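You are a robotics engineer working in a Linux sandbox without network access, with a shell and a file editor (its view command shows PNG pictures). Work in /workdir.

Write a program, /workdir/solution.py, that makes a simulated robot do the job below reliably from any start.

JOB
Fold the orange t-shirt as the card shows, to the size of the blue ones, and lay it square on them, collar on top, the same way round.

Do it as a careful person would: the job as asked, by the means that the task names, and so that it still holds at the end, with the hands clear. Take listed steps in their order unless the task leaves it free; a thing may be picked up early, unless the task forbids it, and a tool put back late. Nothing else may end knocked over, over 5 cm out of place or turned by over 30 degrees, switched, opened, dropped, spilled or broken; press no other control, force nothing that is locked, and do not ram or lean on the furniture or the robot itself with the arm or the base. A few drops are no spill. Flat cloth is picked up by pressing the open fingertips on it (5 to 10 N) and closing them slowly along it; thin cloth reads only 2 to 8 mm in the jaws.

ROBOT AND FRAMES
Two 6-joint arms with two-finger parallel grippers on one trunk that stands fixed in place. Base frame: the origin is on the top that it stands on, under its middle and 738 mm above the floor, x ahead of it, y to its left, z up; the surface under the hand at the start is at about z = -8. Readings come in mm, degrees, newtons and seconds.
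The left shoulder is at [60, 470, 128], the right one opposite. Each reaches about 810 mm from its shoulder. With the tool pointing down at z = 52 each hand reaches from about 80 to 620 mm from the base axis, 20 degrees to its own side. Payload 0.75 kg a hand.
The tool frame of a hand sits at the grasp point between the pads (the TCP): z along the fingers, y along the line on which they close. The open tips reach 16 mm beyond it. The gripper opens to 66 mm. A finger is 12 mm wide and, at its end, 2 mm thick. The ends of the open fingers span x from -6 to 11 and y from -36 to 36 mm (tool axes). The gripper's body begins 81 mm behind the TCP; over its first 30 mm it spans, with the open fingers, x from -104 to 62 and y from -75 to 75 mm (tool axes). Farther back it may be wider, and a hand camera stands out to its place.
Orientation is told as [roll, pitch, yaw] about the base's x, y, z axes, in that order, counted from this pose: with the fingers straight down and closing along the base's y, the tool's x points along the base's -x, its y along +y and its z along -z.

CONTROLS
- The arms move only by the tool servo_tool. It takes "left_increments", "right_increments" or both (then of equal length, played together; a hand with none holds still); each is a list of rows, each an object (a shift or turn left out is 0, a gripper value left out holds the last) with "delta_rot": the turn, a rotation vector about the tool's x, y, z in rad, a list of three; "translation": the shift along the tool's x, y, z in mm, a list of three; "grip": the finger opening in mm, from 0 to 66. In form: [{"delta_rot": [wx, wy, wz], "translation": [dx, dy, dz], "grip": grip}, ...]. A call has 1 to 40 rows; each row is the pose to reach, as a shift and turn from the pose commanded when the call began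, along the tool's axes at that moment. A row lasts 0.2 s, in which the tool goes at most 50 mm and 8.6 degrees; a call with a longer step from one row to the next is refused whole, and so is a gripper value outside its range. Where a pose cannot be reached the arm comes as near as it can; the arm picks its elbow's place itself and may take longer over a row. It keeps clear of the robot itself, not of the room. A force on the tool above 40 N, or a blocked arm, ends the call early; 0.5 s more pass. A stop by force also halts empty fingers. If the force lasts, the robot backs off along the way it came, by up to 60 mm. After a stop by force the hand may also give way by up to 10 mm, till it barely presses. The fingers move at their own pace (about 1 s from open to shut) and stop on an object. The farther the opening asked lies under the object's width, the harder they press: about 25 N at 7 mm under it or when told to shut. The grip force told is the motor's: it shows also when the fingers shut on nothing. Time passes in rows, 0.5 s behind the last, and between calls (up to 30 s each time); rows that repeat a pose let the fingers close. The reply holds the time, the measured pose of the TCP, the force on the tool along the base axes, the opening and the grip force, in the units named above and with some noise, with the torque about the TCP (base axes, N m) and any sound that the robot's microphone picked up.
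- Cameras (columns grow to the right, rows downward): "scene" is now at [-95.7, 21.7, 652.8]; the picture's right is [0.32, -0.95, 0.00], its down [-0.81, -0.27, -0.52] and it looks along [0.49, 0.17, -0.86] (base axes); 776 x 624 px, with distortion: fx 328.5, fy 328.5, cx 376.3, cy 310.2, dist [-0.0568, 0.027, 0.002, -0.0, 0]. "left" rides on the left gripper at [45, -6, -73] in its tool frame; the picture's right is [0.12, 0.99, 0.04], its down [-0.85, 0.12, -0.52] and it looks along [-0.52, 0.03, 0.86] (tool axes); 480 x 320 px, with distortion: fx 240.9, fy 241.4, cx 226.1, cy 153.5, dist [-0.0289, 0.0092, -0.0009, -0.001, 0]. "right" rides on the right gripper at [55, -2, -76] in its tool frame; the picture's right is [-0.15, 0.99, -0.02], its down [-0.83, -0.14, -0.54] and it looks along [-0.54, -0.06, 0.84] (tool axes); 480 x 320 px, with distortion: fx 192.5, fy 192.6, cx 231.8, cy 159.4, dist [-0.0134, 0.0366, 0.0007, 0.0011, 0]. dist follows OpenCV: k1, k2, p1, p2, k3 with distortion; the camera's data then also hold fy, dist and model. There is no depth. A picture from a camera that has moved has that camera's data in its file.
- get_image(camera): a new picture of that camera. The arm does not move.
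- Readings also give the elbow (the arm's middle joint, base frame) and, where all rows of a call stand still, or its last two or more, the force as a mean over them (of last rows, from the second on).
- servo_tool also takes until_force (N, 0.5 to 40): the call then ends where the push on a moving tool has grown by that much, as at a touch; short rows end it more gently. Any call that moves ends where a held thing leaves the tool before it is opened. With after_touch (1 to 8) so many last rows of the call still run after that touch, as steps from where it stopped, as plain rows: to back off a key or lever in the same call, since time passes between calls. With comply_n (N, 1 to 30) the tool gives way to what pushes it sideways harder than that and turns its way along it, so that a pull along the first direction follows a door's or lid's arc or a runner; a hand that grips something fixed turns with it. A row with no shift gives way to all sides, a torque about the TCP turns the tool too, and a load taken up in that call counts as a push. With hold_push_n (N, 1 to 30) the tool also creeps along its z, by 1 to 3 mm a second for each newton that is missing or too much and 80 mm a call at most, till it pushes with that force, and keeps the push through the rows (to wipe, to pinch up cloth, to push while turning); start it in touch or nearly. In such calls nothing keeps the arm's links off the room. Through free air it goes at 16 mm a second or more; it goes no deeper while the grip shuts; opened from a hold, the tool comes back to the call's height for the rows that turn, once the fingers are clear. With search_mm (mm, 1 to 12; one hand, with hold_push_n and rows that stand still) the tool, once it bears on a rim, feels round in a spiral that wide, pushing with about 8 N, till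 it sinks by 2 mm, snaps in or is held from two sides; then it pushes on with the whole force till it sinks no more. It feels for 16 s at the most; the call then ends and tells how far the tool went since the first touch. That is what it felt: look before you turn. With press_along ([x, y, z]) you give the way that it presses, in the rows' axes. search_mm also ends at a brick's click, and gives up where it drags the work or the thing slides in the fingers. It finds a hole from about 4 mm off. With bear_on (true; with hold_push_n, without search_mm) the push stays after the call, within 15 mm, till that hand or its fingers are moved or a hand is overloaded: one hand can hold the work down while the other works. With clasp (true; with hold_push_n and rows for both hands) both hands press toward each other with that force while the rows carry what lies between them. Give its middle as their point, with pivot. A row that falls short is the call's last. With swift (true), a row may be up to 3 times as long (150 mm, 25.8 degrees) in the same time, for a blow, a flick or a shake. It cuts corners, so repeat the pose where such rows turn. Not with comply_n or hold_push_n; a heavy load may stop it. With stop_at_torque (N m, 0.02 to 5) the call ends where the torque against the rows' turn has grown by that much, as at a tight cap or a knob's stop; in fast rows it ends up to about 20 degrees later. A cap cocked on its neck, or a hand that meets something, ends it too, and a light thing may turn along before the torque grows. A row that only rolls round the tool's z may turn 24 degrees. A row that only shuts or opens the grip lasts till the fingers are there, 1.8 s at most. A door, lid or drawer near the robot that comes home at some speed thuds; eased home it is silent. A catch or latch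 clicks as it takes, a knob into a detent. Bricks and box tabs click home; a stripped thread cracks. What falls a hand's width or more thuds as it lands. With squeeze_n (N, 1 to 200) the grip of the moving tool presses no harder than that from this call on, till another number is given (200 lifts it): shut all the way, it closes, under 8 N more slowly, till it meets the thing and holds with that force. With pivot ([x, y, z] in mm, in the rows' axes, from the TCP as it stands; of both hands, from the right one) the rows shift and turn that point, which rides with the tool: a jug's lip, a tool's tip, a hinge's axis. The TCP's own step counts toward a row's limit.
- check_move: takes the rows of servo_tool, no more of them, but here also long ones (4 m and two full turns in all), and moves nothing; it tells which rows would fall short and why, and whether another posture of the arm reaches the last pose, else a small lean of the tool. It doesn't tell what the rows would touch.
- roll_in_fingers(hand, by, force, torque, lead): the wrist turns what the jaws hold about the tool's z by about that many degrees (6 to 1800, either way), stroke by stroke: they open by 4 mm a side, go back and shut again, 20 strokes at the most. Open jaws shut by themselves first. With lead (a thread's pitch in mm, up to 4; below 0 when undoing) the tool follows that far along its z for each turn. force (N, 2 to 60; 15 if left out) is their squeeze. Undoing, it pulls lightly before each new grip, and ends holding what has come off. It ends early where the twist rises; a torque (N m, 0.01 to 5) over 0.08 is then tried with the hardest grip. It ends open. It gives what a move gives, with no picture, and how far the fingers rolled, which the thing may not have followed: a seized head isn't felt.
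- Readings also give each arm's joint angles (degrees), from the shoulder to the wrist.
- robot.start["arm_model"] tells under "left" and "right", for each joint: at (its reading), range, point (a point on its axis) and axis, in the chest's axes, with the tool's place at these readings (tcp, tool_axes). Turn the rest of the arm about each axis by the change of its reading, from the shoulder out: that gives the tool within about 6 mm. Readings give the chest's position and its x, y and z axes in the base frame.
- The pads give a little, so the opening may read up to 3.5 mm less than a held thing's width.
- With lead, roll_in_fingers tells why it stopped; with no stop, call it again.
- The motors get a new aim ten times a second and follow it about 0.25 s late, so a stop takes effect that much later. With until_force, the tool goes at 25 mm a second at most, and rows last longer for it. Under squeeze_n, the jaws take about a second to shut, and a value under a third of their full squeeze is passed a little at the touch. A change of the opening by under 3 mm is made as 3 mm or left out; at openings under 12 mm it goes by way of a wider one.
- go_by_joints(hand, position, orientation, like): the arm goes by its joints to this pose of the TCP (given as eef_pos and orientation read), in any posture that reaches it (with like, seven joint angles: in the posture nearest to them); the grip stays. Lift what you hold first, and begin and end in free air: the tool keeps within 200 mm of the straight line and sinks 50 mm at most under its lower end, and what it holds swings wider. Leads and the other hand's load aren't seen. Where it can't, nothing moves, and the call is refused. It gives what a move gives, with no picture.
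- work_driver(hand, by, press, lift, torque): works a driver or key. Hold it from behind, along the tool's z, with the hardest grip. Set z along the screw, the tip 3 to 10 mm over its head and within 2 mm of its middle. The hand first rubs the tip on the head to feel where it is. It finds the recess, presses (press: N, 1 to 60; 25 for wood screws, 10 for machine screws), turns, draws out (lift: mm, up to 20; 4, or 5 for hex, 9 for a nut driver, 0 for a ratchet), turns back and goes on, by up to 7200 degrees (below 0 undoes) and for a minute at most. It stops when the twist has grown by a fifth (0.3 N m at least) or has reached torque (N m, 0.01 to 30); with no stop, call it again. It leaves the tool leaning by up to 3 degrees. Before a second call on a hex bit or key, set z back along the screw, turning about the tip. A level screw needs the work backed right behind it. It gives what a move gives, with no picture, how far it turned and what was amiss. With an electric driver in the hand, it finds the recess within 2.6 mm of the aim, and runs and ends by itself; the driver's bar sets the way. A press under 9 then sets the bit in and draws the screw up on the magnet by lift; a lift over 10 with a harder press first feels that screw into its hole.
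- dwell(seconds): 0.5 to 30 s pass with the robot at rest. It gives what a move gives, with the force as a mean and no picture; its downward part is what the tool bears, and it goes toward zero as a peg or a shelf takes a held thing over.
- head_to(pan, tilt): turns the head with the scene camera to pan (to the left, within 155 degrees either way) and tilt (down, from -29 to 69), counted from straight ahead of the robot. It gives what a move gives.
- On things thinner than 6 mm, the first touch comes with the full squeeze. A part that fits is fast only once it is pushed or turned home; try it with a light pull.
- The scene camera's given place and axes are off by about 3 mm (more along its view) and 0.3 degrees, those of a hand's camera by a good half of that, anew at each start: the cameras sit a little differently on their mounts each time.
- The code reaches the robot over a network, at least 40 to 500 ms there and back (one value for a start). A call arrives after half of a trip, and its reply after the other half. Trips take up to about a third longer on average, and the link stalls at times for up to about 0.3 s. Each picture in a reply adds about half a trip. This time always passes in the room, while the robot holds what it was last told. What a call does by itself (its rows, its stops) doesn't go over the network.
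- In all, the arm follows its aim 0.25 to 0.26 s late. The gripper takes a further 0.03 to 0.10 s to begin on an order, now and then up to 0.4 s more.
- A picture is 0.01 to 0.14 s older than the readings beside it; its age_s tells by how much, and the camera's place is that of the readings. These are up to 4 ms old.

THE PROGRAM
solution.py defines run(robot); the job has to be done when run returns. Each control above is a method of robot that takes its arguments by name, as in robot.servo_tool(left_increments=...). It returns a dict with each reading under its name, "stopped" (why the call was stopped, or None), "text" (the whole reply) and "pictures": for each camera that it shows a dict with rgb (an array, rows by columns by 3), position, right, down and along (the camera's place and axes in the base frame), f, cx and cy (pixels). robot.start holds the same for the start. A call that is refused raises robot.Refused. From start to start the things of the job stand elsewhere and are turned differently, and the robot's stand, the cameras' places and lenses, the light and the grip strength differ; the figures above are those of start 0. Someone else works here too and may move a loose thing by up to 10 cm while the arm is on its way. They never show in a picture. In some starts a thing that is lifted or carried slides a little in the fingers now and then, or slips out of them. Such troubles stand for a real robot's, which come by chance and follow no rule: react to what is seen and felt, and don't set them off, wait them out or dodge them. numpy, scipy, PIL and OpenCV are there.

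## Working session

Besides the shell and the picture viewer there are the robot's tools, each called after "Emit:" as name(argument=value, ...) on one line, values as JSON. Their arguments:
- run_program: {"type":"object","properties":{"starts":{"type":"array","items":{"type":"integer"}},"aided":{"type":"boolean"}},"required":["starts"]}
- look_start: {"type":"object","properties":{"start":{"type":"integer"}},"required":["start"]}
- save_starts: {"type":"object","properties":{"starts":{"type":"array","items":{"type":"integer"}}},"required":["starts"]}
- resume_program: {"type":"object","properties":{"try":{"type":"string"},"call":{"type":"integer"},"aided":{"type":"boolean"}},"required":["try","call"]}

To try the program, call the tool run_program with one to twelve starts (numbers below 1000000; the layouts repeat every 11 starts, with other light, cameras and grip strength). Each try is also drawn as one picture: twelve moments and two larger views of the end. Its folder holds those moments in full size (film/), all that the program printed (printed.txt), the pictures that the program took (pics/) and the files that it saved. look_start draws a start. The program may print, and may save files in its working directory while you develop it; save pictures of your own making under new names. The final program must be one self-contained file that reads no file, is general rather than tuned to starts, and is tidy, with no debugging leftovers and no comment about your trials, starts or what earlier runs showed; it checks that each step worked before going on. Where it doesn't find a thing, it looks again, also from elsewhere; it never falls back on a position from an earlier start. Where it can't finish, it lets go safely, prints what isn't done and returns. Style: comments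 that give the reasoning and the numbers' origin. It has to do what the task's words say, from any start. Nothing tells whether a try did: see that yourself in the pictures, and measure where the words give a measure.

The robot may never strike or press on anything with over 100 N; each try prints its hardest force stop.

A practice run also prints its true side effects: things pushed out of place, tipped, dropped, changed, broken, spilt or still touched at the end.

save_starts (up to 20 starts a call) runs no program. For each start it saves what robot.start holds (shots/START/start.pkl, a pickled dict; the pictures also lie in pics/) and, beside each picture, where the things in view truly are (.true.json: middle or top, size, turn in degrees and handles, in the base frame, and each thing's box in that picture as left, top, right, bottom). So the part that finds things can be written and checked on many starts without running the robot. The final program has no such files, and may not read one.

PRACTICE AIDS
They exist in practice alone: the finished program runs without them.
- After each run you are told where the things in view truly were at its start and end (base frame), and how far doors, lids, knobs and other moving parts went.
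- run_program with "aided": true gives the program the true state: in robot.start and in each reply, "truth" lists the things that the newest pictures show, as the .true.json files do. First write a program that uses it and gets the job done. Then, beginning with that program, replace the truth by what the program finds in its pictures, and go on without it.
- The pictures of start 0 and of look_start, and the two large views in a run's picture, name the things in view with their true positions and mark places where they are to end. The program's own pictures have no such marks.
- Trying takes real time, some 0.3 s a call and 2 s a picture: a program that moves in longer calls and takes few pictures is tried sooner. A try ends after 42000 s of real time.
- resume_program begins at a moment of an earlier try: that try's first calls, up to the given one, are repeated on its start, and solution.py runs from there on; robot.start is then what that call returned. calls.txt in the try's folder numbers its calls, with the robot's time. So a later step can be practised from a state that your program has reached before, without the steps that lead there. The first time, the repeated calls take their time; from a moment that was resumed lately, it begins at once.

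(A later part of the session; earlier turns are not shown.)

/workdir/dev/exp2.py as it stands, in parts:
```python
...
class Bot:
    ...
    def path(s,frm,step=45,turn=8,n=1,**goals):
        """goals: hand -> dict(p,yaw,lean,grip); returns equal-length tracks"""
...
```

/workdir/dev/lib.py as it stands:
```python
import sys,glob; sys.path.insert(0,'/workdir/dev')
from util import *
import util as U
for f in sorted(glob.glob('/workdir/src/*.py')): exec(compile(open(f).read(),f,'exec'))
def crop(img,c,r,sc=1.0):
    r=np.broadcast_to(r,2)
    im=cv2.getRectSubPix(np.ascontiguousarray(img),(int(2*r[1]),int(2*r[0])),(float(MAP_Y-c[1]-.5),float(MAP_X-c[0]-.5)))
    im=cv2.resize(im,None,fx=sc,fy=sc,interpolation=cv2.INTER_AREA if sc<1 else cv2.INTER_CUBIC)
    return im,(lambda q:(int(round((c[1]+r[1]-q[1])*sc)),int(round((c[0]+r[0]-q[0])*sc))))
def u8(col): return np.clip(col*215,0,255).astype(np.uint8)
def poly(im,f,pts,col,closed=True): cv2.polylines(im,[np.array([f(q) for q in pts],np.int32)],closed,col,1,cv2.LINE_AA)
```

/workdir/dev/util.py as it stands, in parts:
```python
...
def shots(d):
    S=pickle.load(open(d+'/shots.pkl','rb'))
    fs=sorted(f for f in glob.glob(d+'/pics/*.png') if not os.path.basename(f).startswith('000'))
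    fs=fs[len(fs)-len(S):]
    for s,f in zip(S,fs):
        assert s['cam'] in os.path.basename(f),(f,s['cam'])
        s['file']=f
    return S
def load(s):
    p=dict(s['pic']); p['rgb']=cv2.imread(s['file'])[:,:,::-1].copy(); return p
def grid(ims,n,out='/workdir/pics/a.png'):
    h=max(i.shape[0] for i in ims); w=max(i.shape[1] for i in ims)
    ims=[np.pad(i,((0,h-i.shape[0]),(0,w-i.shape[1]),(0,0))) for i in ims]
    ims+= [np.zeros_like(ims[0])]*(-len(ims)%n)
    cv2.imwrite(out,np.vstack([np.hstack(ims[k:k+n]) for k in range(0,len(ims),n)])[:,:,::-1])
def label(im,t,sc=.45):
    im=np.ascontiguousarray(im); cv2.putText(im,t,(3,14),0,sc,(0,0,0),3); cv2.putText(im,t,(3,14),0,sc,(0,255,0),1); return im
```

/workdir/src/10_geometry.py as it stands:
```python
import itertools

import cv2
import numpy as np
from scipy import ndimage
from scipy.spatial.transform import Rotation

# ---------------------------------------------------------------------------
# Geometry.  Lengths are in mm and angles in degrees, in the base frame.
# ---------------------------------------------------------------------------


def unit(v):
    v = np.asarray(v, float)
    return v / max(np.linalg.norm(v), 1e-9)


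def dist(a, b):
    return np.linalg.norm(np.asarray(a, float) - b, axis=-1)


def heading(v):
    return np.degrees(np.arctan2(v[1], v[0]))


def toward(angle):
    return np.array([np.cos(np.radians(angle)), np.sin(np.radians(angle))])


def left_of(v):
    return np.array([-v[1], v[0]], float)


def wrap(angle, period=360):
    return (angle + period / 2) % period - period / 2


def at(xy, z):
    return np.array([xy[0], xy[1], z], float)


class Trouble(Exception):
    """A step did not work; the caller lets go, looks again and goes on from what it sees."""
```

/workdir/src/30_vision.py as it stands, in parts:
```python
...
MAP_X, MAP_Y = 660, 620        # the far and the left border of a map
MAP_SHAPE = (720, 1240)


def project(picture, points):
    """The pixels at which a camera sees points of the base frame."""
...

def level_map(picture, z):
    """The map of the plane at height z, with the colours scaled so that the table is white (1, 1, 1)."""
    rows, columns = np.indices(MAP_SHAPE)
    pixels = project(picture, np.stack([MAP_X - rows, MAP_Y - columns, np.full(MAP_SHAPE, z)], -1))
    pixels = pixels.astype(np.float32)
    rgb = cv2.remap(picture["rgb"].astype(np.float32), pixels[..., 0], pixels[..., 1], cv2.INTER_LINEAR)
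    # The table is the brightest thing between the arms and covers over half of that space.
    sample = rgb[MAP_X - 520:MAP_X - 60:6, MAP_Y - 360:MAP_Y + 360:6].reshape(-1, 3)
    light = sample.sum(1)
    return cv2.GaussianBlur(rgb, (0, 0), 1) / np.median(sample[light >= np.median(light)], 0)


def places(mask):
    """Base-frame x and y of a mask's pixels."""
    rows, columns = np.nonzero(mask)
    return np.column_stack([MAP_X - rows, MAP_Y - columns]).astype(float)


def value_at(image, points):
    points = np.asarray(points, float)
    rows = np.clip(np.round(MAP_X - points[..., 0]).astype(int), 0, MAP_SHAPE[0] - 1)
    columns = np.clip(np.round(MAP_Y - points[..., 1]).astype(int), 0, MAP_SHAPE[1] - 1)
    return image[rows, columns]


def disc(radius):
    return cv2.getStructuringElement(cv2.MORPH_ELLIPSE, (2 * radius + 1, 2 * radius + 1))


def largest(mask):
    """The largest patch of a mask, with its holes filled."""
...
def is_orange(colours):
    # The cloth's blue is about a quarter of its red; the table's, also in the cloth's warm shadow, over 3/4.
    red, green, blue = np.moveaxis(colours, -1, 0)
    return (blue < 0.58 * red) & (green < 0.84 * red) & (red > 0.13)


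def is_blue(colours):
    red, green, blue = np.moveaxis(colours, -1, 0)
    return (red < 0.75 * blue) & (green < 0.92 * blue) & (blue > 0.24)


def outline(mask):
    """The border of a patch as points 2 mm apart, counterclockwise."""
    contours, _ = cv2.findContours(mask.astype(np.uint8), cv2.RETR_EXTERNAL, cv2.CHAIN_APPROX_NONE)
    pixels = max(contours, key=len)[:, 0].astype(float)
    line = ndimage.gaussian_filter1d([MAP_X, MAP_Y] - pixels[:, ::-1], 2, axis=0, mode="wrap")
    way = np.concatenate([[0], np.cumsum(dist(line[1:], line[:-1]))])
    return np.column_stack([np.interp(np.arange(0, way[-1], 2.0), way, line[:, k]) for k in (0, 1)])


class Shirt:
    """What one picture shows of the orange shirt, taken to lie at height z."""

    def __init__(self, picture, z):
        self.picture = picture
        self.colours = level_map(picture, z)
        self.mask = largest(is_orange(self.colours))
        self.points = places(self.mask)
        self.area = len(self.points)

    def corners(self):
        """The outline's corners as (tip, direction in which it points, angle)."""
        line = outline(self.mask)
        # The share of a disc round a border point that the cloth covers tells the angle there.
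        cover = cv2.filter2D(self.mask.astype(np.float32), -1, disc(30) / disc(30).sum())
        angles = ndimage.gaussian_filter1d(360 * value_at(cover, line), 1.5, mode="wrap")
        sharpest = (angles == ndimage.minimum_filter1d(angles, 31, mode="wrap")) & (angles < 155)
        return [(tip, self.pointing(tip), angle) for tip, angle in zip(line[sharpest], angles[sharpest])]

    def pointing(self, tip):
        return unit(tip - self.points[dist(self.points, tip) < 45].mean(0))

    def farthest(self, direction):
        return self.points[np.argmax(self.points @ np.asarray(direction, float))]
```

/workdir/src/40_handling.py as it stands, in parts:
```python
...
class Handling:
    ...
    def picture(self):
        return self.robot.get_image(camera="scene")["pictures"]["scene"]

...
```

View /workdir/pics/a.png

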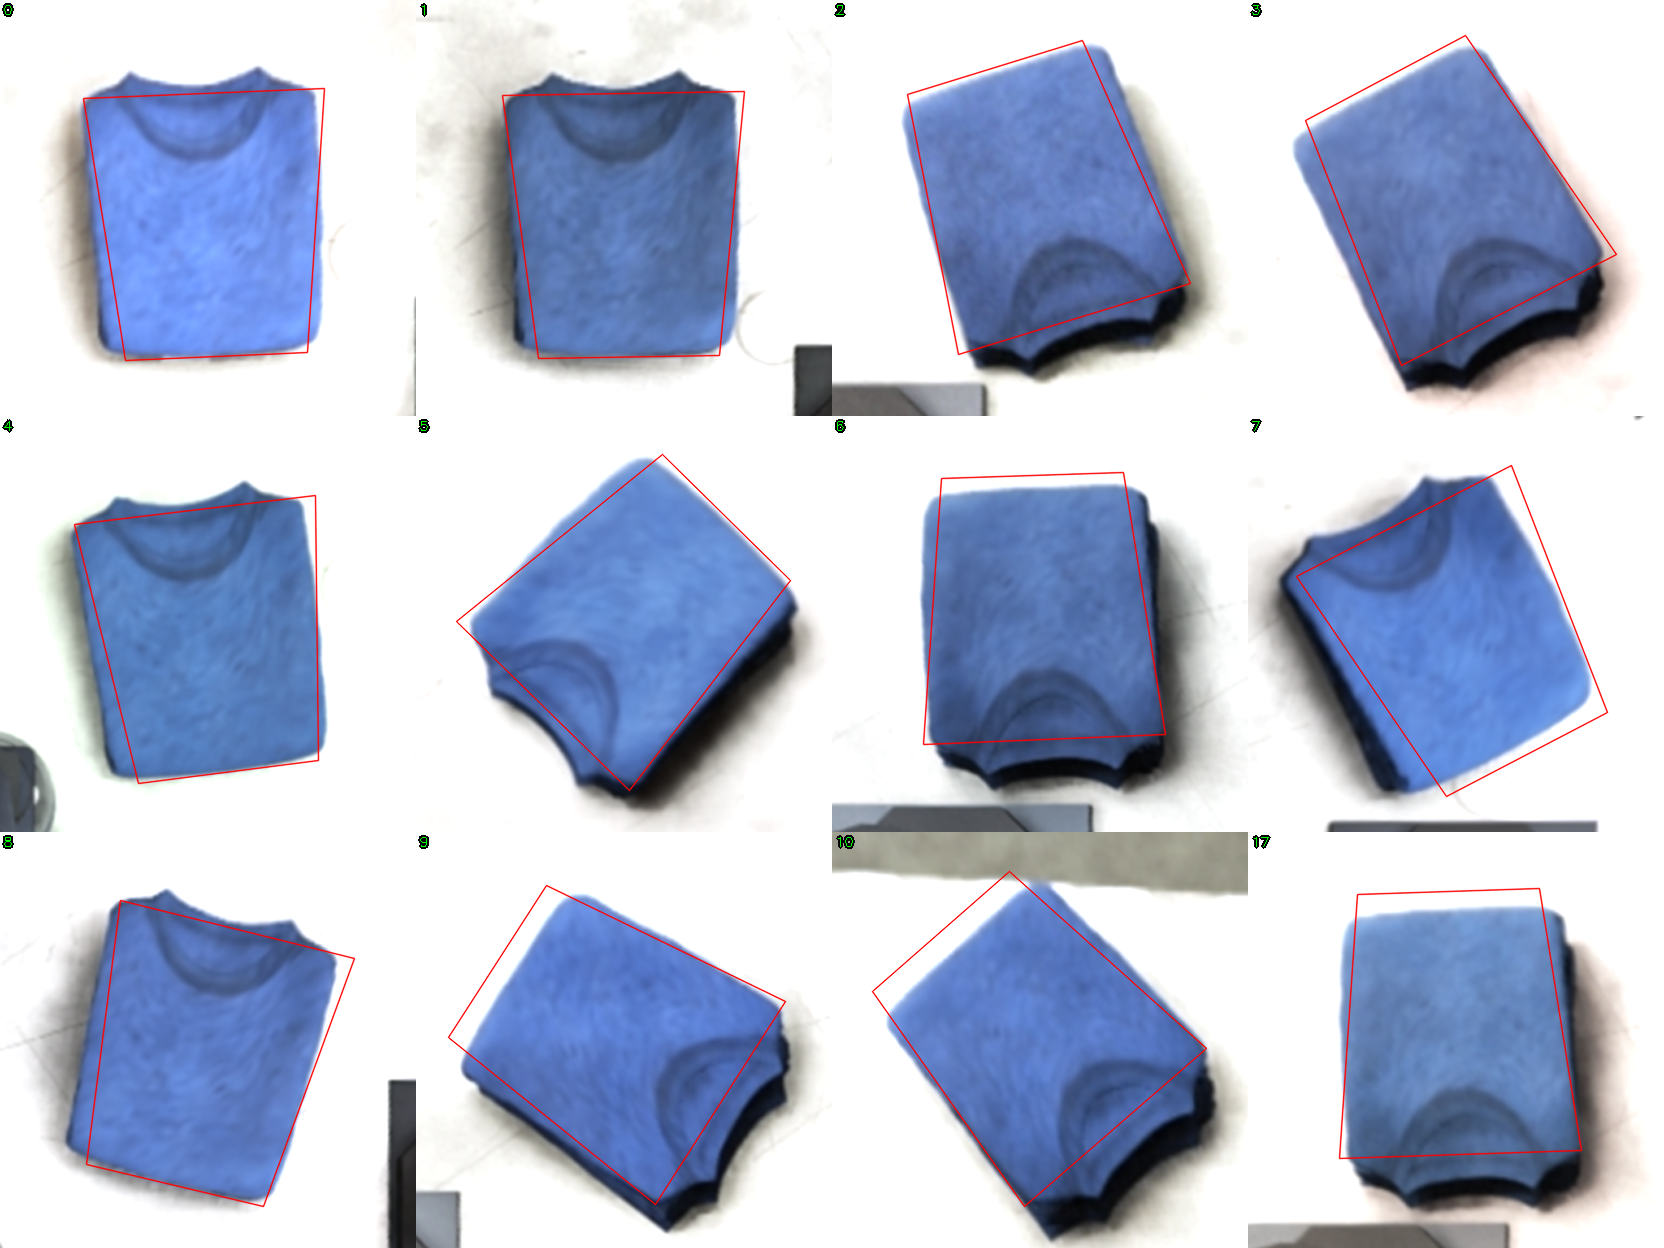

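```bash
cd /workdir && cat > /tmp/v.py <<'E'
import sys; sys.path.insert(0,'/workdir/dev')
from lib import *
ims=[]
fs=[]
for d in sorted(glob.glob('runs/005_*')): fs+=[f for f in sorted(glob.glob(d+'/pics/*.png')) if 'scene' not in f and '/000' not in f][0::2]
for st in (0,1,3,5): fs+=[f for f in sorted(glob.glob(f'runs/006_start{st}/pics/*.png')) if 'scene' not in f and '/000' not in f][:1]
for f in fs[:12]:
    im=cv2.imread(f)[:,:,::-1].copy(); c=cv2.GaussianBlur(im.astype(np.float32),(0,0),1)
    L=c.sum(2); w=np.median(c[L>np.percentile(L,85)],0); m=is_orange(c/w)
    print(f,w,np.median((c/w)[m],0)*100)
    cs,_=cv2.findContours(m.astype(np.uint8),cv2.RETR_LIST,cv2.CHAIN_APPROX_NONE); cv2.drawContours(im,cs,-1,(0,255,0),1)
    ims.append(label(cv2.resize(im,None,fx=.7,fy=.7,interpolation=cv2.INTER_AREA),f[5:]))
grid(ims,4)
E
python3 /tmp/v.py
```

```text
runs/005_start4/pics/016_left.png [210.5 211.6 201. ] [nan nan nan]
runs/005_start4/pics/057_right.png [216.  221.3 198.9] [nan nan nan]
runs/005_start6/pics/016_left.png [254.5 254.5 254.4] [52.6 37.5 28.5]
runs/005_start6/pics/065_right.png [236.  240.8 233.9] [28.  18.6 15.1]
runs/005_start7/pics/016_left.png [222.9 220.6 233.7] [nan nan nan]
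runs/005_start7/pics/058_right.png [254.5 253.7 250.1] [nan nan nan]
runs/005_start9/pics/016_left.png [227.2 221.2 205.6] [nan nan nan]
runs/005_start9/pics/062_right.png [231.4 225.8 199. ] [23.5 18.7 11. ]
runs/006_start0/pics/016_right.png [206.5 192.8 182.6] [80.6 45.1 21.1]
runs/006_start1/pics/017_right.png [146.9 155.6 134.7] [50.7 30.8 17.5]
runs/006_start3/pics/018_left.png [241.8 238.7 233.8] [38.8 22.8 13.1]
runs/006_start5/pics/018_left.png [254.6 253.5 248.3] [54.7 31.5 16.4]
numpy/_core/fromnumeric.py:3860: RuntimeWarning: Mean of empty slice.
  return _methods._mean(a, axis=axis, dtype=dtype,
numpy/_core/_methods.py:136: RuntimeWarning: invalid value encountered in divide
  ret = um.true_divide(
```

View /workdir/pics/a.png

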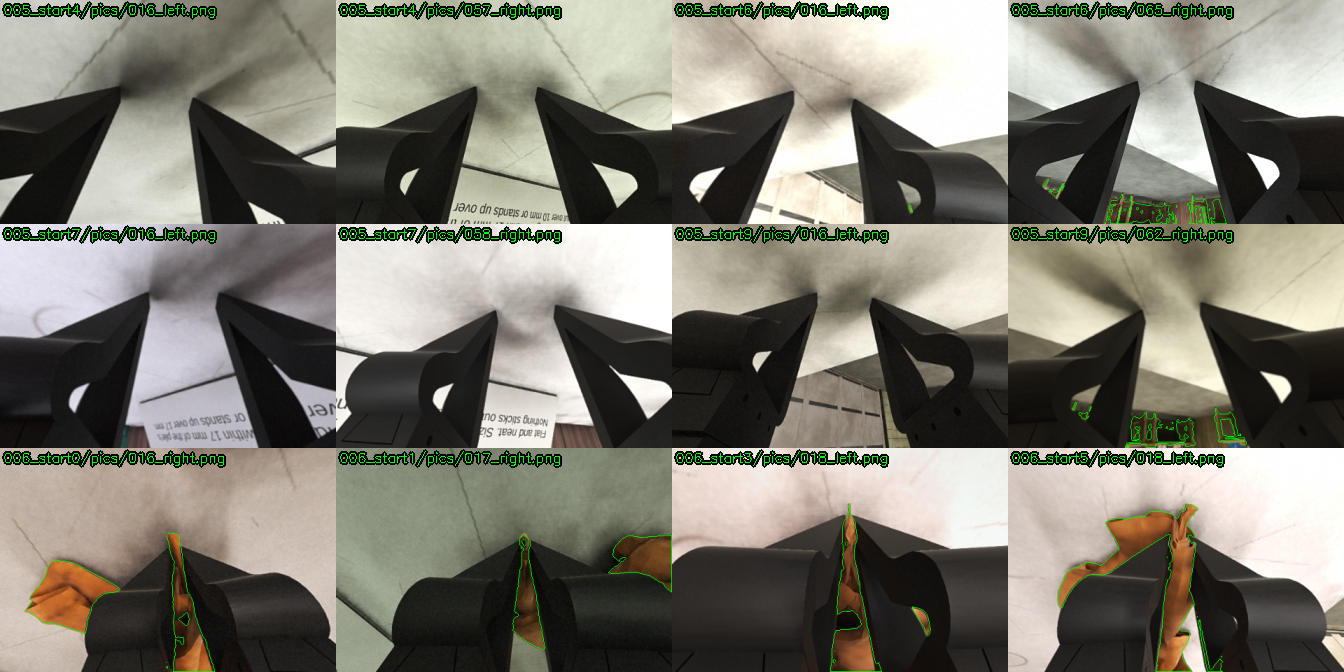

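```bash
cd /workdir && python3 - <<'E'
s=open('src/10_geometry.py').read()
s=s.replace('''class Trouble(Exception):''','''class Frame:
    """Level axes of a shirt: u runs along its middle toward the collar, v to the left of that."""

    def __init__(self, origin, along):
        self.origin, self.along = np.asarray(origin, float), unit(along)
        self.across = left_of(self.along)

    def place(self, u, v):
        return self.origin + u * self.along + v * self.across

    def local(self, points):
        return (points - self.origin) @ self.along, (points - self.origin) @ self.across


class Trouble(Exception):''')
open('src/10_geometry.py','w').write(s)
s=open('src/30_vision.py').read()
s+='''def border(stations, values, low, high):
    """The greatest value in each 4 mm wide strip of stations between low and high (-inf in empty strips)."""
    inside = (stations >= low) & (stations < high)
    tops = np.full(int(np.ceil((high - low) / 4)), -np.inf)
    np.maximum.at(tops, ((stations[inside] - low) // 4).astype(int), values[inside])
    return tops


class Oblong(Frame):
    """The rectangle that a folded shirt's edges follow; the origin is the middle of the edge opposite the collar."""

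    def __init__(self, points, along):
        super().__init__(points.mean(0), along)
        for _ in range(3):
            u, v = self.local(points)
            left, right = (border(u, side * v, 0.65 * u.min(), 0.65 * u.max()) for side in (1, -1))
            bottom, top = (np.median(border(v, side * u, 0.7 * v.min(), 0.7 * v.max())) for side in (-1, 1))
            slope = np.polyfit(4 * np.arange(len(left)), (left - right) / 2, 1)[0]
            self.width, self.length = np.median(left + right), top + bottom
            super().__init__(self.place((top - bottom) / 2, np.median(left - right) / 2),
                             self.along + slope * self.across)
        self.points, self.middle = points, self.origin
        self.origin = self.place(-self.length / 2, 0)


def find_pile(picture, table):
    """The top blue shirt, or None.  Its rounded edges are widest about 26 mm above the table."""
    colours = level_map(picture, table + 26)
    mask = largest(is_blue(colours))
    points = places(mask)
    if len(points) < 20000:
        return None
    box = cv2.boxPoints(cv2.minAreaRect(points.astype(np.float32)))
    along = unit(max(box[1] - box[0], box[2] - box[1], key=np.linalg.norm))
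    # The collar is the only narrow dark band on it.
    shade = cv2.morphologyEx(cv2.GaussianBlur(colours.sum(2), (0, 0), 2), cv2.MORPH_BLACKHAT, disc(14))
    shade[ndimage.distance_transform_edt(mask) < 14] = 0
    collar = places(shade >= np.sort(shade[mask])[-1000]).mean(0)
    return Oblong(points, along * np.sign((collar - points.mean(0)) @ along))


'''
open('src/30_vision.py','w').write(s)
E
cat > /tmp/v.py <<'E'
import sys; sys.path.insert(0,'/workdir/dev')
from lib import *
for st in list(range(11))+[17]:
    S=shots(f'runs/009_start{st}'); s=S[0]; p=load(s); B=s['B']; z=S[1]['z']
    C=np.array(B['corners'])[:,:2]; i=np.argmin([dist(C[i],C[i-1]) for i in range(4)]); a=(C[i]+C[i-1])/2; b=(C[i-2]+C[i-3])/2
    F=Frame(a,b-a); P=find_pile(p,z)
    print(st,'w %.0f l %.0f'%(P.width,P.length),'ang %.1f'%wrap(heading(P.along)-heading(F.along)),'origin',np.array(F.local(P.origin)),'truth centre',np.array(F.local(np.array(B['centre'][:2]))), 'heading %.0f'%heading(F.along))
print()
for d in sorted(glob.glob('runs/009_*')):
    for s in shots(d):
        if s['tag'] not in('cycle','') or s['st']['left'][2]>300: continue
        sh=Shirt(load(s),s['z']+4); T=np.array(s['T']['own_corners']+[s['T']['neck']])[:,:2]
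        if s['n']>47: continue
        C=sh.corners(); line=outline(sh.mask); out=ndimage.distance_transform_edt(~sh.mask)
        nm=lambda q:['H1','H2','S1','S2','N'][dist(T,q).argmin()]+':%d'%dist(T,q).min()
        t=''
        for A,B in itertools.permutations(C,2):
            a,b=A[0],B[0]; L=dist(a,b)
            if not 225<L<360 or max(A[2],B[2])>140: continue
            u,v=Frame(a,b-a).local(line)
            if v.min()<-30: continue
            t+=f"\n     {nm(a)} {nm(b)} L{L:.0f} ang {A[2]:.0f} {B[2]:.0f} out {-v.min():.0f} in {value_at(out,np.linspace(a,b,50)).max():.0f} over {-u[v<200].min():.0f} {u[v<200].max()-L:.0f} depth {v.max():.0f}"
        print(d[9:],s['n'],'area',sh.area//1000,t)
E
python3 /tmp/v.py
```

```text
0 w 180 l 215 ang 0.6 origin [ 4.4 -1.4] truth centre [114.2   0.7] heading 3
1 w 177 l 212 ang 0.5 origin [ 5.  -3.2] truth centre [114.   1.] heading 1
2 w 178 l 213 ang 1.1 origin [-5.5 -2. ] truth centre [114.    0.8] heading -163
3 w 178 l 213 ang 0.5 origin [-4.  -8.6] truth centre [114.3   0.9] heading -152
4 w 180 l 214 ang 0.6 origin [3.  1.6] truth centre [114.6   0.8] heading 7
5 w 179 l 215 ang 1.5 origin [ -0.  -11.1] truth centre [113.9   1. ] heading 136
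6 w 180 l 212 ang 1.0 origin [ 2.3 -8.4] truth centre [114.7   0.9] heading -177
7 w 178 l 211 ang 0.9 origin [10.5 -0.1] truth centre [113.6   1.2] heading 28
8 w 178 l 214 ang 0.6 origin [3.9 3.8] truth centre [114.5   1.1] heading -14
9 w 182 l 211 ang -2.0 origin [7.7 1.6] truth centre [114.7   1. ] heading -122
10 w 179 l 211 ang -1.0 origin [6.2 5.1] truth centre [113.6   1.3] heading -138
17 w 178 l 211 ang 1.0 origin [ 7.1 -6.8] truth centre [114.7   0.9] heading -177

start0 28 area 84 
     S2:5 N:28 L236 ang 137 108 out 13 in 8 over 84 155 depth 244
start0 38 area 93 
     H1:20 H2:6 L263 ang 78 111 out 2 in 18 over 3 25 depth 408
     H2:6 S1:24 L316 ang 111 124 out 1 in 46 over 53 50 depth 281
start1 28 area 61 
     H2:22 S1:9 L270 ang 135 131 out 25 in 11 over 93 4 depth 299
     H1:16 H2:22 L272 ang 103 135 out 9 in 4 over 13 117 depth 257
start1 38 area 124 
     S1:9 H2:21 L280 ang 123 131 out 1 in 42 over 40 104 depth 429
     H2:21 H1:18 L290 ang 131 135 out 21 in 0 over 70 5 depth 382
     H1:18 S2:9 L290 ang 135 104 out 1 in 42 over 58 54 depth 443
     S2:9 N:43 L296 ang 104 131 out 30 in 0 over 2 126 depth 384
start1 45 area 58 
     S1:9 S2:29 L307 ang 127 139 out 28 in 28 over 31 14 depth 225
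     S1:58 S2:29 L257 ang 109 139 out 25 in 28 over 80 17 depth 229
start10 28 area 75 
     H2:9 H1:6 L246 ang 137 100 out 1 in 13 over 84 7 depth 398
     S1:20 H2:9 L336 ang 133 137 out 11 in 8 over 47 77 depth 238
start10 38 area 127 
     S2:7 H1:13 L323 ang 124 105 out 1 in 37 over 46 43 depth 396
     S2:7 H1:23 L335 ang 124 135 out 15 in 32 over 37 46 depth 391
     S2:98 H1:13 L226 ang 122 105 out 22 in 27 over 155 30 depth 382
     S2:98 H1:23 L238 ang 122 135 out 15 in 25 over 143 36 depth 381
     H1:13 H2:28 L288 ang 105 129 out 9 in 1 over 7 22 depth 402
     H1:23 H2:28 L270 ang 135 129 out 3 in 2 over 22 29 depth 407
     H2:28 S1:2 L248 ang 129 137 out 4 in 25 over 53 122 depth 418
start10 47 area 122 
     S2:9 H1:4 L337 ang 134 119 out 3 in 42 over 23 49 depth 410
     S2:93 H1:4 L249 ang 130 119 out 22 in 32 over 114 36 depth 393
     H1:4 H2:31 L272 ang 119 139 out 2 in 2 over 9 31 depth 387
     H2:31 S1:97 L264 ang 139 113 out 15 in 23 over 47 115 depth 420
     H2:31 S1:9 L353 ang 139 117 out 17 in 10 over 35 30 depth 406
start17 28 area 84 
     H2:5 H1:5 L275 ang 117 97 out 5 in 8 over 45 1 depth 398
     S1:22 H2:5 L310 ang 134 117 out 1 in 46 over 46 101 depth 248
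     S1:80 H2:5 L238 ang 118 117 out 21 in 36 over 129 86 depth 255
start17 38 area 89 
     S2:15 H1:3 L304 ang 123 105 out 3 in 31 over 7 41 depth 355
     S1:26 S2:15 L347 ang 120 123 out 8 in 50 over 10 2 depth 334
start17 47 area 118 
     H1:3 H2:21 L295 ang 135 128 out 26 in 0 over 39 46 depth 365
     H2:21 S1:29 L274 ang 128 111 out 7 in 22 over 64 68 depth 377
start2 28 area 108 
     S2:31 H1:7 L312 ang 136 121 out 3 in 47 over 72 9 depth 472
     S2:53 H1:7 L250 ang 132 121 out 28 in 30 over 151 7 depth 453
start2 37 area 116 
     H2:18 H1:5 L306 ang 110 116 out 3 in 1 over 7 11 depth 383
     S2:67 N:129 L271 ang 135 114 out 26 in 4 over 37 22 depth 369
     N:129 H2:18 L354 ang 114 110 out 12 in 14 over 30 1 depth 316
start2 46 area 125 
start3 28 area 95 
     S2:21 H1:10 L337 ang 123 91 out 3 in 47 over 32 1 depth 465
     S2:98 H1:10 L245 ang 124 91 out 29 in 33 over 145 0 depth 444
     S1:16 N:64 L289 ang 125 134 out 23 in 4 over 0 166 depth 433
start3 38 area 118 
     S1:51 H2:14 L283 ang 132 116 out 0 in 46 over 69 70 depth 417
     S1:59 H2:14 L239 ang 124 116 out 23 in 32 over 117 51 depth 398
     H2:14 H1:12 L298 ang 116 109 out 3 in 6 over 22 7 depth 361
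     H1:12 S2:13 L359 ang 109 134 out 20 in 9 over 6 2 depth 404
start3 47 area 138 
     S2:17 H1:12 L334 ang 122 109 out 1 in 47 over 49 55 depth 432
     H1:12 H2:4 L296 ang 109 115 out 8 in 5 over 7 9 depth 430
     S1:35 N:64 L256 ang 117 138 out 29 in 4 over 8 156 depth 441
start4 28 area 76 
start4 38 area 105 
     N:57 S2:17 L272 ang 122 128 out 27 in 9 over 146 1 depth 381
     H2:33 S1:10 L274 ang 113 114 out 3 in 38 over 92 27 depth 421
     S1:10 N:57 L227 ang 114 122 out 15 in 0 over 14 174 depth 372
start4 45 area 59 
     N:48 H1:76 L300 ang 112 128 out 16 in 28 over 1 75 depth 236
     H2:36 S1:3 L270 ang 98 105 out 1 in 44 over 42 70 depth 233
start5 28 area 77 
     H2:12 H1:13 L259 ang 121 120 out 13 in 4 over 67 1 depth 387
     S1:20 H2:12 L312 ang 127 121 out 1 in 33 over 45 109 depth 238
     S1:78 H2:12 L238 ang 124 121 out 15 in 24 over 125 90 depth 242
start5 38 area 99 
     S2:60 H1:9 L320 ang 121 121 out 5 in 16 over 4 31 depth 348
     H1:9 H2:11 L299 ang 121 139 out 23 in 0 over 2 5 depth 324
     S1:14 S2:60 L317 ang 117 121 out 5 in 28 over 35 4 depth 338
start5 47 area 119 
     N:55 S2:18 L249 ang 132 96 out 28 in 12 over 105 42 depth 391
     S2:18 H1:14 L315 ang 96 118 out 25 in 10 over 59 15 depth 368
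     S2:71 H1:14 L239 ang 122 118 out 2 in 29 over 119 36 depth 395
     H1:14 H2:25 L294 ang 118 124 out 3 in 2 over 6 18 depth 384
     H2:25 S1:60 L319 ang 124 134 out 5 in 16 over 32 47 depth 370
start6 28 area 80 
     H2:14 H1:6 L282 ang 125 79 out 2 in 10 over 84 0 depth 390
     S1:19 H2:14 L331 ang 131 125 out 25 in 6 over 49 67 depth 266
start6 37 area 72 
start6 46 area 73 
     H1:3 H2:7 L294 ang 89 120 out 4 in 3 over 0 24 depth 393
     H2:7 N:47 L254 ang 120 108 out 8 in 24 over 41 131 depth 288
start7 28 area 73 
start7 38 area 114 
     S2:53 H1:10 L252 ang 98 126 out 1 in 34 over 101 31 depth 442
     H1:10 H2:15 L238 ang 126 124 out 8 in 3 over 4 72 depth 367
     H2:15 S1:39 L251 ang 124 131 out 20 in 30 over 110 76 depth 371
     H2:15 S1:31 L318 ang 124 109 out 1 in 40 over 125 7 depth 378
start8 28 area 80 
start8 37 area 51 
     H1:29 S2:4 L229 ang 134 128 out 2 in 35 over 19 36 depth 244
start8 44 area 49 
     S2:38 H1:34 L226 ang 110 104 out 16 in 21 over 47 0 depth 249
start9 28 area 81 
     S2:14 H1:29 L239 ang 129 139 out 15 in 34 over 35 2 depth 447
     S1:36 N:54 L248 ang 72 134 out 12 in 18 over 2 188 depth 333
     N:47 S2:14 L312 ang 127 129 out 28 in 10 over 132 22 depth 242
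start9 38 area 59 
     S1:75 H1:0 L265 ang 136 117 out 7 in 54 over 79 55 depth 257
     S1:75 H1:62 L320 ang 136 129 out 26 in 36 over 75 1 depth 252
```

```bash
cd /workdir && cat > /tmp/v.py <<'E'
import sys; sys.path.insert(0,'/workdir/dev')
from lib import *
ims=[]
for k in (2,3):
  for st in list(range(11))+[17]:
    S=shots(f'runs/009_start{st}'); s=S[k]; p=load(s); T=np.array(s['T']['own_corners']+[s['T']['neck']])
    c=s['marks'][0][0]; im,f=crop(u8(level_map(p,s['z']+4)),c+unit(s['marks'][0][1]-c)*60,90,1.3)
    for q,col in zip(T,[(255,0,0),(255,0,255)]+[(0,200,0)]*2+[(0,0,255)]):
        if q[2]<60: cv2.circle(im,f(q),2,col,-1)
    poly(im,f,s['marks'][0],(0,255,255)); ims.append(label(im,str(st)))
grid(ims,6)
E
python3 /tmp/v.py; grep -n "def \|370\|drag" dev/exp2.py | head -40; sed -n '/def heap/,/def /p' dev/exp2.py
```

```text
10:def log(*a): print(*a,file=LOG)
12:def rpy(r=0,p=0,y=0): return Rot.from_euler('xyz',[r,p,y],degrees=True).as_matrix()@DOWN
13:def to_rpy(R): return Rot.from_matrix(R@DOWN).as_euler('xyz',degrees=True)
14:def unit(v): v=np.asarray(v,float); return v/np.linalg.norm(v)
15:def heading(v): return np.degrees(np.arctan2(v[1],v[0]))
16:def along(a): return np.array([np.cos(np.radians(a)),np.sin(np.radians(a))])
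17:def wrap(a,period=360): return (a+period/2)%period-period/2
18:def at(xy,z): return np.array([xy[0],xy[1],z],float)
20:def leans(h,tip):
30:def least_lean(h,tip,want=0):
34:def tool_pose(h,tip,yaw,lean):
38:def radial(h,p): return heading(np.asarray(p)[:2]-SHOULDER[h][:2])
39:def jaw_yaw(h,p,close_dir):
42:def project(p, P):
50:def topdown(p,z):
54:def biggest(m):
58:def orange(im):
61:def points(m):
65:    def __init__(s,robot,state=None):
67:    def pos(s,h): return np.array(s.last[h+'_eef_pos'],float)
68:    def rot(s,h): return rpy(*s.last[h+'_orientation'])
69:    def tip(s,h): return s.pos(h)+TIP*s.rot(h)[:,2]
70:    def note(s,tag,hs=HANDS):
75:    def truth(s,l):
78:    def joints(s,h,tip,yaw,lean=0):
84:    def pic(s,c,tag=''):
90:    def play(s,tracks,**kw):
115:    def path(s,frm,step=45,turn=8,n=1,**goals):
135:    def go(s,*legs,**kw):
143:def ray(p,uv):
147:def frontview(p,x):
151:def blue(im):
154:def stiff(h,p): return 3.5e5/np.sum((np.asarray(p)[:2]-SHOULDER[h][:2])**2)
155:def park_goal(h): return dict(p=[300,440*SIDE[h],230],yaw=0,lean=0)
156:def setup(b):
171:def cloth(b,tag,dz=4):
173:def tip_grasp(P,tip,depth=22):
176:def pinch(b,opening=60,press=3,**g):
182:    def low(h,o):
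186:def let_go(b,*hs,park=True):
```

View /workdir/pics/a.png

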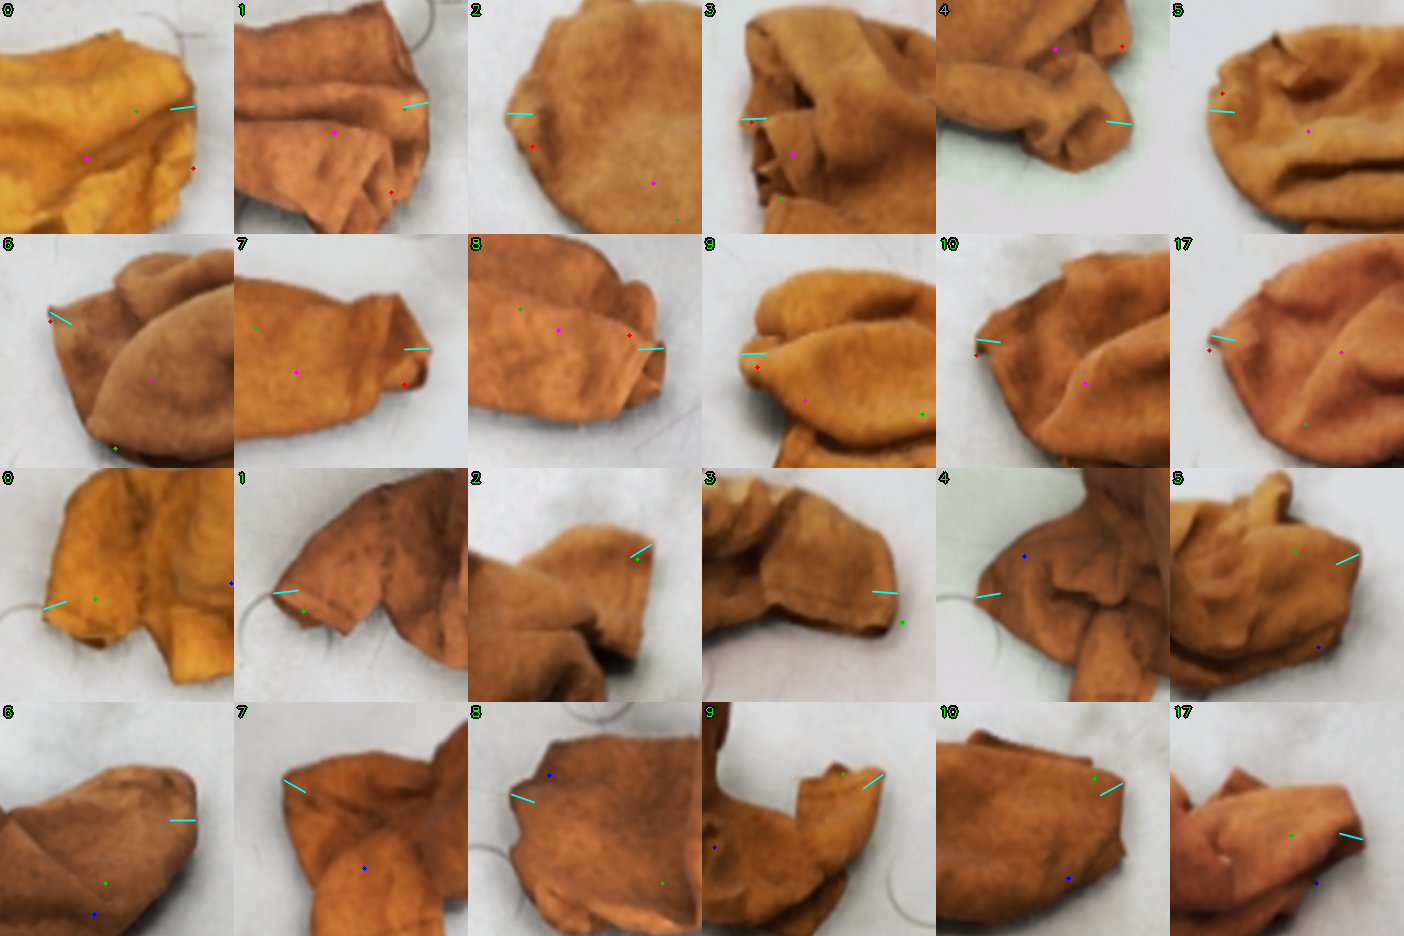

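```bash
cd /workdir && python3 - <<'E'
s=open('src/30_vision.py').read()
a=s.index('def level_map'); b=s.index('def places')
s=s[:a]+'''def plane_view(picture, corner, shape, z):
    """What a picture shows of the plane at height z, from its far left corner on; black outside the picture."""
    rows, columns = np.indices(shape)
    pixels = project(picture, np.stack([corner[0] - rows, corner[1] - columns, np.full(shape, z)], -1))
    pixels = pixels.astype(np.float32)
    rgb = cv2.remap(picture["rgb"].astype(np.float32), pixels[..., 0], pixels[..., 1], cv2.INTER_LINEAR)
    return cv2.GaussianBlur(rgb, (0, 0), 1)


def table_colour(rgb, share):
    """The colour of the brightest share of a view: the white table's, in this camera and light."""
    sample = rgb[::5, ::5].reshape(-1, 3).astype(np.float32)
    light = sample.sum(1)
    return np.maximum(np.median(sample[light >= np.quantile(light, 1 - share)], 0), 1)


def level_map(picture, z):
    """The scene camera's map of the plane at height z, with the colours scaled so that the table is (1, 1, 1)."""
    rgb = plane_view(picture, (MAP_X, MAP_Y), MAP_SHAPE, z)
    return rgb / table_colour(rgb[MAP_X - 520:MAP_X - 60, MAP_Y - 360:MAP_Y + 360], 0.4)


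'''+s[b:]
a=s.index('def outline'); b=s.index('def border')
s=s[:a]+'''class Shirt:
    """What one picture shows of the orange shirt, taken to lie at height z."""

    def __init__(self, picture, z):
        self.picture, self.z = picture, z
        self.colours = level_map(picture, z)
        self.orange = is_orange(self.colours)
        self.mask = largest(self.orange)
        self.points = places(self.mask)
        self.area = len(self.points)

    def pointing(self, tip):
        """The direction in which the cloth ends at this point of its border."""
        return unit(tip - self.points[dist(self.points, tip) < 45].mean(0))

    def farthest(self, direction, near=None):
        """The cloth's outermost point in a direction, if wanted among those within 50 mm of a place."""
        points = self.points if near is None else self.points[dist(self.points, near) < 50]
        reach = points @ unit(direction)
        return points[reach > reach.max() - 2].mean(0)

    def shows_print(self):
        """Whether the white print of the front is in view: a hole in the orange, of a third of its size or more."""
        return np.count_nonzero(largest(self.mask & ~self.orange & (self.colours.min(2) > 0.6))) > 1500

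    def hem(self):
        """The hem's corners, the left one first as seen from outside, or None.
        The hem is the only straight edge of its length that ends in two corners."""
        hull = cv2.convexHull(self.points.astype(np.float32))[:, 0]
        off_cloth = ndimage.distance_transform_edt(~self.mask)
        found = []
        for angle in range(0, 360, 6):
            left, right = (hull[np.argmax(hull @ toward(angle + turn))] for turn in (-27, 27))
            misfit = abs(dist(left, right) - HEM) / 15
            if misfit < 4:
                frame = Frame(left, left_of(right - left))
                bulge = -frame.local(hull)[0].min()
                notch = value_at(off_cloth, np.linspace(left, right, 60)).max()
                # Next to a corner the cloth does not spread much beyond it.
                u, v = frame.local(self.points[::7])
                flare = max(v[u < 60].max(), -v[u < 60].min() - dist(left, right))
                found.append((misfit + bulge / 15 + notch / 7 + max(flare - 30, 0) / 10 + max(310 - u.max(), 0) / 20,
                              angle, left, right))
        return min(found)[2:] if found and min(found)[0] < 5 else None


def hand_camera_shift(picture, shirt, point, z):
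    """By how much a hand's own camera sees the cloth round a point shifted against the scene camera's map;
    None if the two disagree.  The hand's camera shares the errors of its arm's readings, so they drop out."""
    half, search = 45, 24
    view = plane_view(picture, point + half, (2 * half + 1,) * 2, z) / table_colour(picture["rgb"], 0.1)
    cloth = is_orange(view)
    table = ~cloth & (view.mean(2) > 0.4)    # the black fingers count as neither
    weights = (cloth.astype(np.float32) - table) * np.exp(-((np.indices(cloth.shape) - half) ** 2).sum(0) / 1200)
    steps = np.moveaxis(half + search - np.indices((2 * (half + search) + 1,) * 2), 0, -1)
    mapped = 2 * value_at(shirt.orange, point + steps).astype(np.float32) - 1
    agreement = cv2.matchTemplate(mapped, weights.astype(np.float32), cv2.TM_CCORR) / max(abs(weights).sum(), 1)
    shifts = np.moveaxis(np.indices(agreement.shape) - search, 0, -1)
    # Along a straight edge all shifts fit alike; the smallest is taken.
    best = np.unravel_index(np.argmax(agreement - (shifts**2).sum(2) / 6000), agreement.shape)
    return shifts[best].astype(float) if agreement[best] > 0.7 else None


'''+s[b:]
s+='''class Spread(Frame):
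    """The shirt lying open, hem toward the robot; the origin is the middle of the hem."""

    def __init__(self, shirt):
        body = Oblong(shirt.points[shirt.points[:, 0] < shirt.points[:, 0].min() + 240], [1, 0])
        u, v = body.local(shirt.points)
        # The collar's two points, about 104 mm apart, stand out from the line of the shoulders.
        top = np.maximum(border(v, u, -120, 120), 0.7 * u.max())
        peaks = ndimage.gaussian_filter1d(top, 1, mode="nearest") - ndimage.gaussian_filter1d(top, 4, mode="nearest")
        neck = 21 + np.argmax(peaks[8:26] + peaks[34:52])
        super().__init__(body.origin, body.place(top[neck], 4 * neck - 118) - body.origin)
        self.width, self.length = body.width, top[neck]


'''
s=s.replace('MAP_SHAPE = (720, 1240)\n','MAP_SHAPE = (720, 1240)\nHEM = 295.0                    # the width of the shirt\'s body as the scene camera shows it spread\n')
open('src/30_vision.py','w').write(s)
E
cat > /tmp/v.py <<'E'
import sys; sys.path.insert(0,'/workdir/dev')
from lib import *
import time
for d in sorted(glob.glob('runs/009_*')):
    for s in shots(d):
        if s['tag'] not in('cycle','') or s['st']['left'][2]>300: continue
        t0=time.time(); sh=Shirt(load(s),s['z']+4); T=np.array(s['T']['own_corners']+[s['T']['neck']])[:,:2]
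        nm=lambda q:['H1','H2','S1','S2','N'][dist(T,q).argmin()]+':%d'%dist(T,q).min()
        h=sh.hem(); t=''
        if h is not None:
            t=f'{nm(h[0])} {nm(h[1])} L{dist(*h):.0f} hd {heading(h[0]-h[1]):.0f}'
            if sh.area>105000 and abs(heading(h[0]-h[1])-90)<25:
                F=Spread(sh); t+=f' w{F.width:.0f} l{F.length:.0f} neck {np.array(F.local(T[4]))-[F.length,0]} a{heading(F.along):.0f}'
        print(d[9:],s['n'],'area',sh.area//1000,'print',int(sh.shows_print()),t,'%.1f'%(time.time()-t0))
E
python3 /tmp/v.py
```

```text
start0 28 area 84 print 0  0.3
start0 38 area 93 print 0 H1:17 H2:4 L264 hd -161 0.2
start0 48 area 128 print 1 H1:2 H2:13 L297 hd 92 w308 l404 neck [-5.  2.] a-1 0.2
start0 57 area 93 print 0 H1:9 H2:7 L305 hd 90 0.2
start0 66 area 131 print 1 H1:5 H2:5 L303 hd 91 w303 l398 neck [-1.7  0.2] a-6 0.2
start1 28 area 61 print 0  0.2
start1 38 area 124 print 0 H2:21 H1:23 L284 hd 88 w296 l392 neck [-1.6 -5.4] a5 0.2
start1 45 area 58 print 0  0.2
start1 54 area 101 print 1 H1:3 H2:26 L284 hd 94 0.2
start1 63 area 108 print 1 H1:16 H2:29 L296 hd 95 w301 l366 neck [-0.3  4.5] a-4 0.2
start10 28 area 75 print 0 H2:12 H1:5 L257 hd -40 0.2
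start10 38 area 127 print 1 H1:12 H2:29 L286 hd 89 w307 l392 neck [ 3.4 -5.4] a-5 0.2
start10 47 area 122 print 1 H1:3 H2:30 L276 hd 88 w306 l360 neck [-63.5  17. ] a-10 0.2
start10 56 area 132 print 1 H1:5 H2:13 L298 hd 90 w310 l403 neck [ 3.  -1.6] a-6 0.2
start10 65 area 122 print 1 H1:3 H2:11 L298 hd 89 w296 l394 neck [ 2.4 -2.2] a-9 0.2
start17 28 area 84 print 0 H2:3 H1:7 L275 hd -33 0.2
start17 38 area 89 print 0 H2:37 S1:36 L294 hd 170 0.2
start17 47 area 118 print 1 H1:19 H2:26 L272 hd 92 w303 l373 neck [ 3.1 -4.6] a-1 0.2
start17 57 area 119 print 1 H1:6 H2:28 L294 hd 90 w307 l378 neck [ 3.  -2.6] a-2 0.2
start17 66 area 121 print 1 H1:2 H2:23 L294 hd 89 w308 l349 neck [-47.3   3.6] a-5 0.2
start2 28 area 108 print 1  0.2
start2 37 area 116 print 0 H2:18 H1:1 L301 hd 6 0.2
start2 46 area 125 print 1 H1:5 H2:18 L292 hd 89 w306 l393 neck [-11.5 -17.3] a-1 0.2
start2 55 area 133 print 1 H1:10 H2:24 L286 hd 90 w312 l420 neck [-8.1 -1. ] a2 0.2
start2 64 area 129 print 1 H1:18 H2:10 L306 hd 86 w316 l378 neck [-83.  -37.1] a1 0.2
start3 28 area 95 print 1  0.2
start3 38 area 118 print 0 H2:14 H1:13 L296 hd 5 0.2
start3 47 area 138 print 1 H1:10 H2:5 L296 hd 87 w307 l420 neck [ -0.2 -12.5] a-4 0.2
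start3 56 area 98 print 0 H1:13 H2:2 L283 hd 89 0.2
start3 65 area 141 print 1 H1:12 H2:3 L308 hd 88 w312 l421 neck [  0.4 -10.6] a-2 0.2
start4 28 area 76 print 0 S2:18 N:46 L305 hd -35 0.2
start4 38 area 105 print 1  0.2
start4 45 area 59 print 0  0.2
start4 56 area 120 print 1 H1:5 H2:36 L294 hd 93 w288 l395 neck [ 0.1 -9.2] a-10 0.2
start4 65 area 118 print 1 H1:13 H2:10 L271 hd 90 w280 l415 neck [-18.3 -52.8] a-1 0.2
start5 28 area 77 print 0 H2:12 H1:13 L258 hd -38 0.2
start5 38 area 99 print 1 H1:11 H2:21 L279 hd 89 0.2
start5 47 area 119 print 1 H1:14 H2:26 L295 hd 91 w309 l377 neck [-4.1  0.1] a-2 0.2
start5 56 area 106 print 1 H1:14 H2:31 L291 hd 91 w292 l343 neck [-2. -3.] a-6 0.2
start5 65 area 112 print 1 H1:13 H2:29 L294 hd 90 w301 l341 neck [-23.5 -19. ] a-2 0.2
start6 28 area 80 print 0 S1:18 S2:12 L303 hd -113 0.2
start6 37 area 72 print 0 H1:49 S2:18 L290 hd 94 0.2
start6 46 area 73 print 0 H1:3 H2:8 L295 hd 88 0.2
start6 55 area 115 print 1 H1:4 H2:5 L299 hd 90 w307 l346 neck [-88.9  21.6] a-5 0.2
start6 64 area 139 print 1 H1:9 H2:7 L304 hd 92 w308 l421 neck [-1.   0.9] a-0 0.2
start7 28 area 73 print 0  0.2
start7 38 area 114 print 1 H1:8 H2:15 L237 hd 174 0.2
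start7 48 area 98 print 0 H1:15 H2:6 L286 hd 87 0.2
start7 57 area 125 print 1 H1:12 H2:12 L294 hd 89 w296 l412 neck [-3.1 -7.2] a1 0.2
start7 66 area 129 print 1 H1:11 H2:8 L289 hd 92 w304 l417 neck [-3.5 -9.4] a3 0.2
start8 28 area 80 print 0  0.2
start8 37 area 51 print 0  0.1
start8 44 area 49 print 0  0.2
start8 51 area 58 print 1  0.2
start8 60 area 69 print 0  0.2
start9 28 area 81 print 0  0.2
start9 38 area 59 print 0  0.2
start9 49 area 68 print 0  0.2
start9 59 area 64 print 1 H2:45 S1:119 L288 hd 164 0.2
start9 69 area 77 print 1 H1:14 H2:77 L292 hd 88 0.2
```

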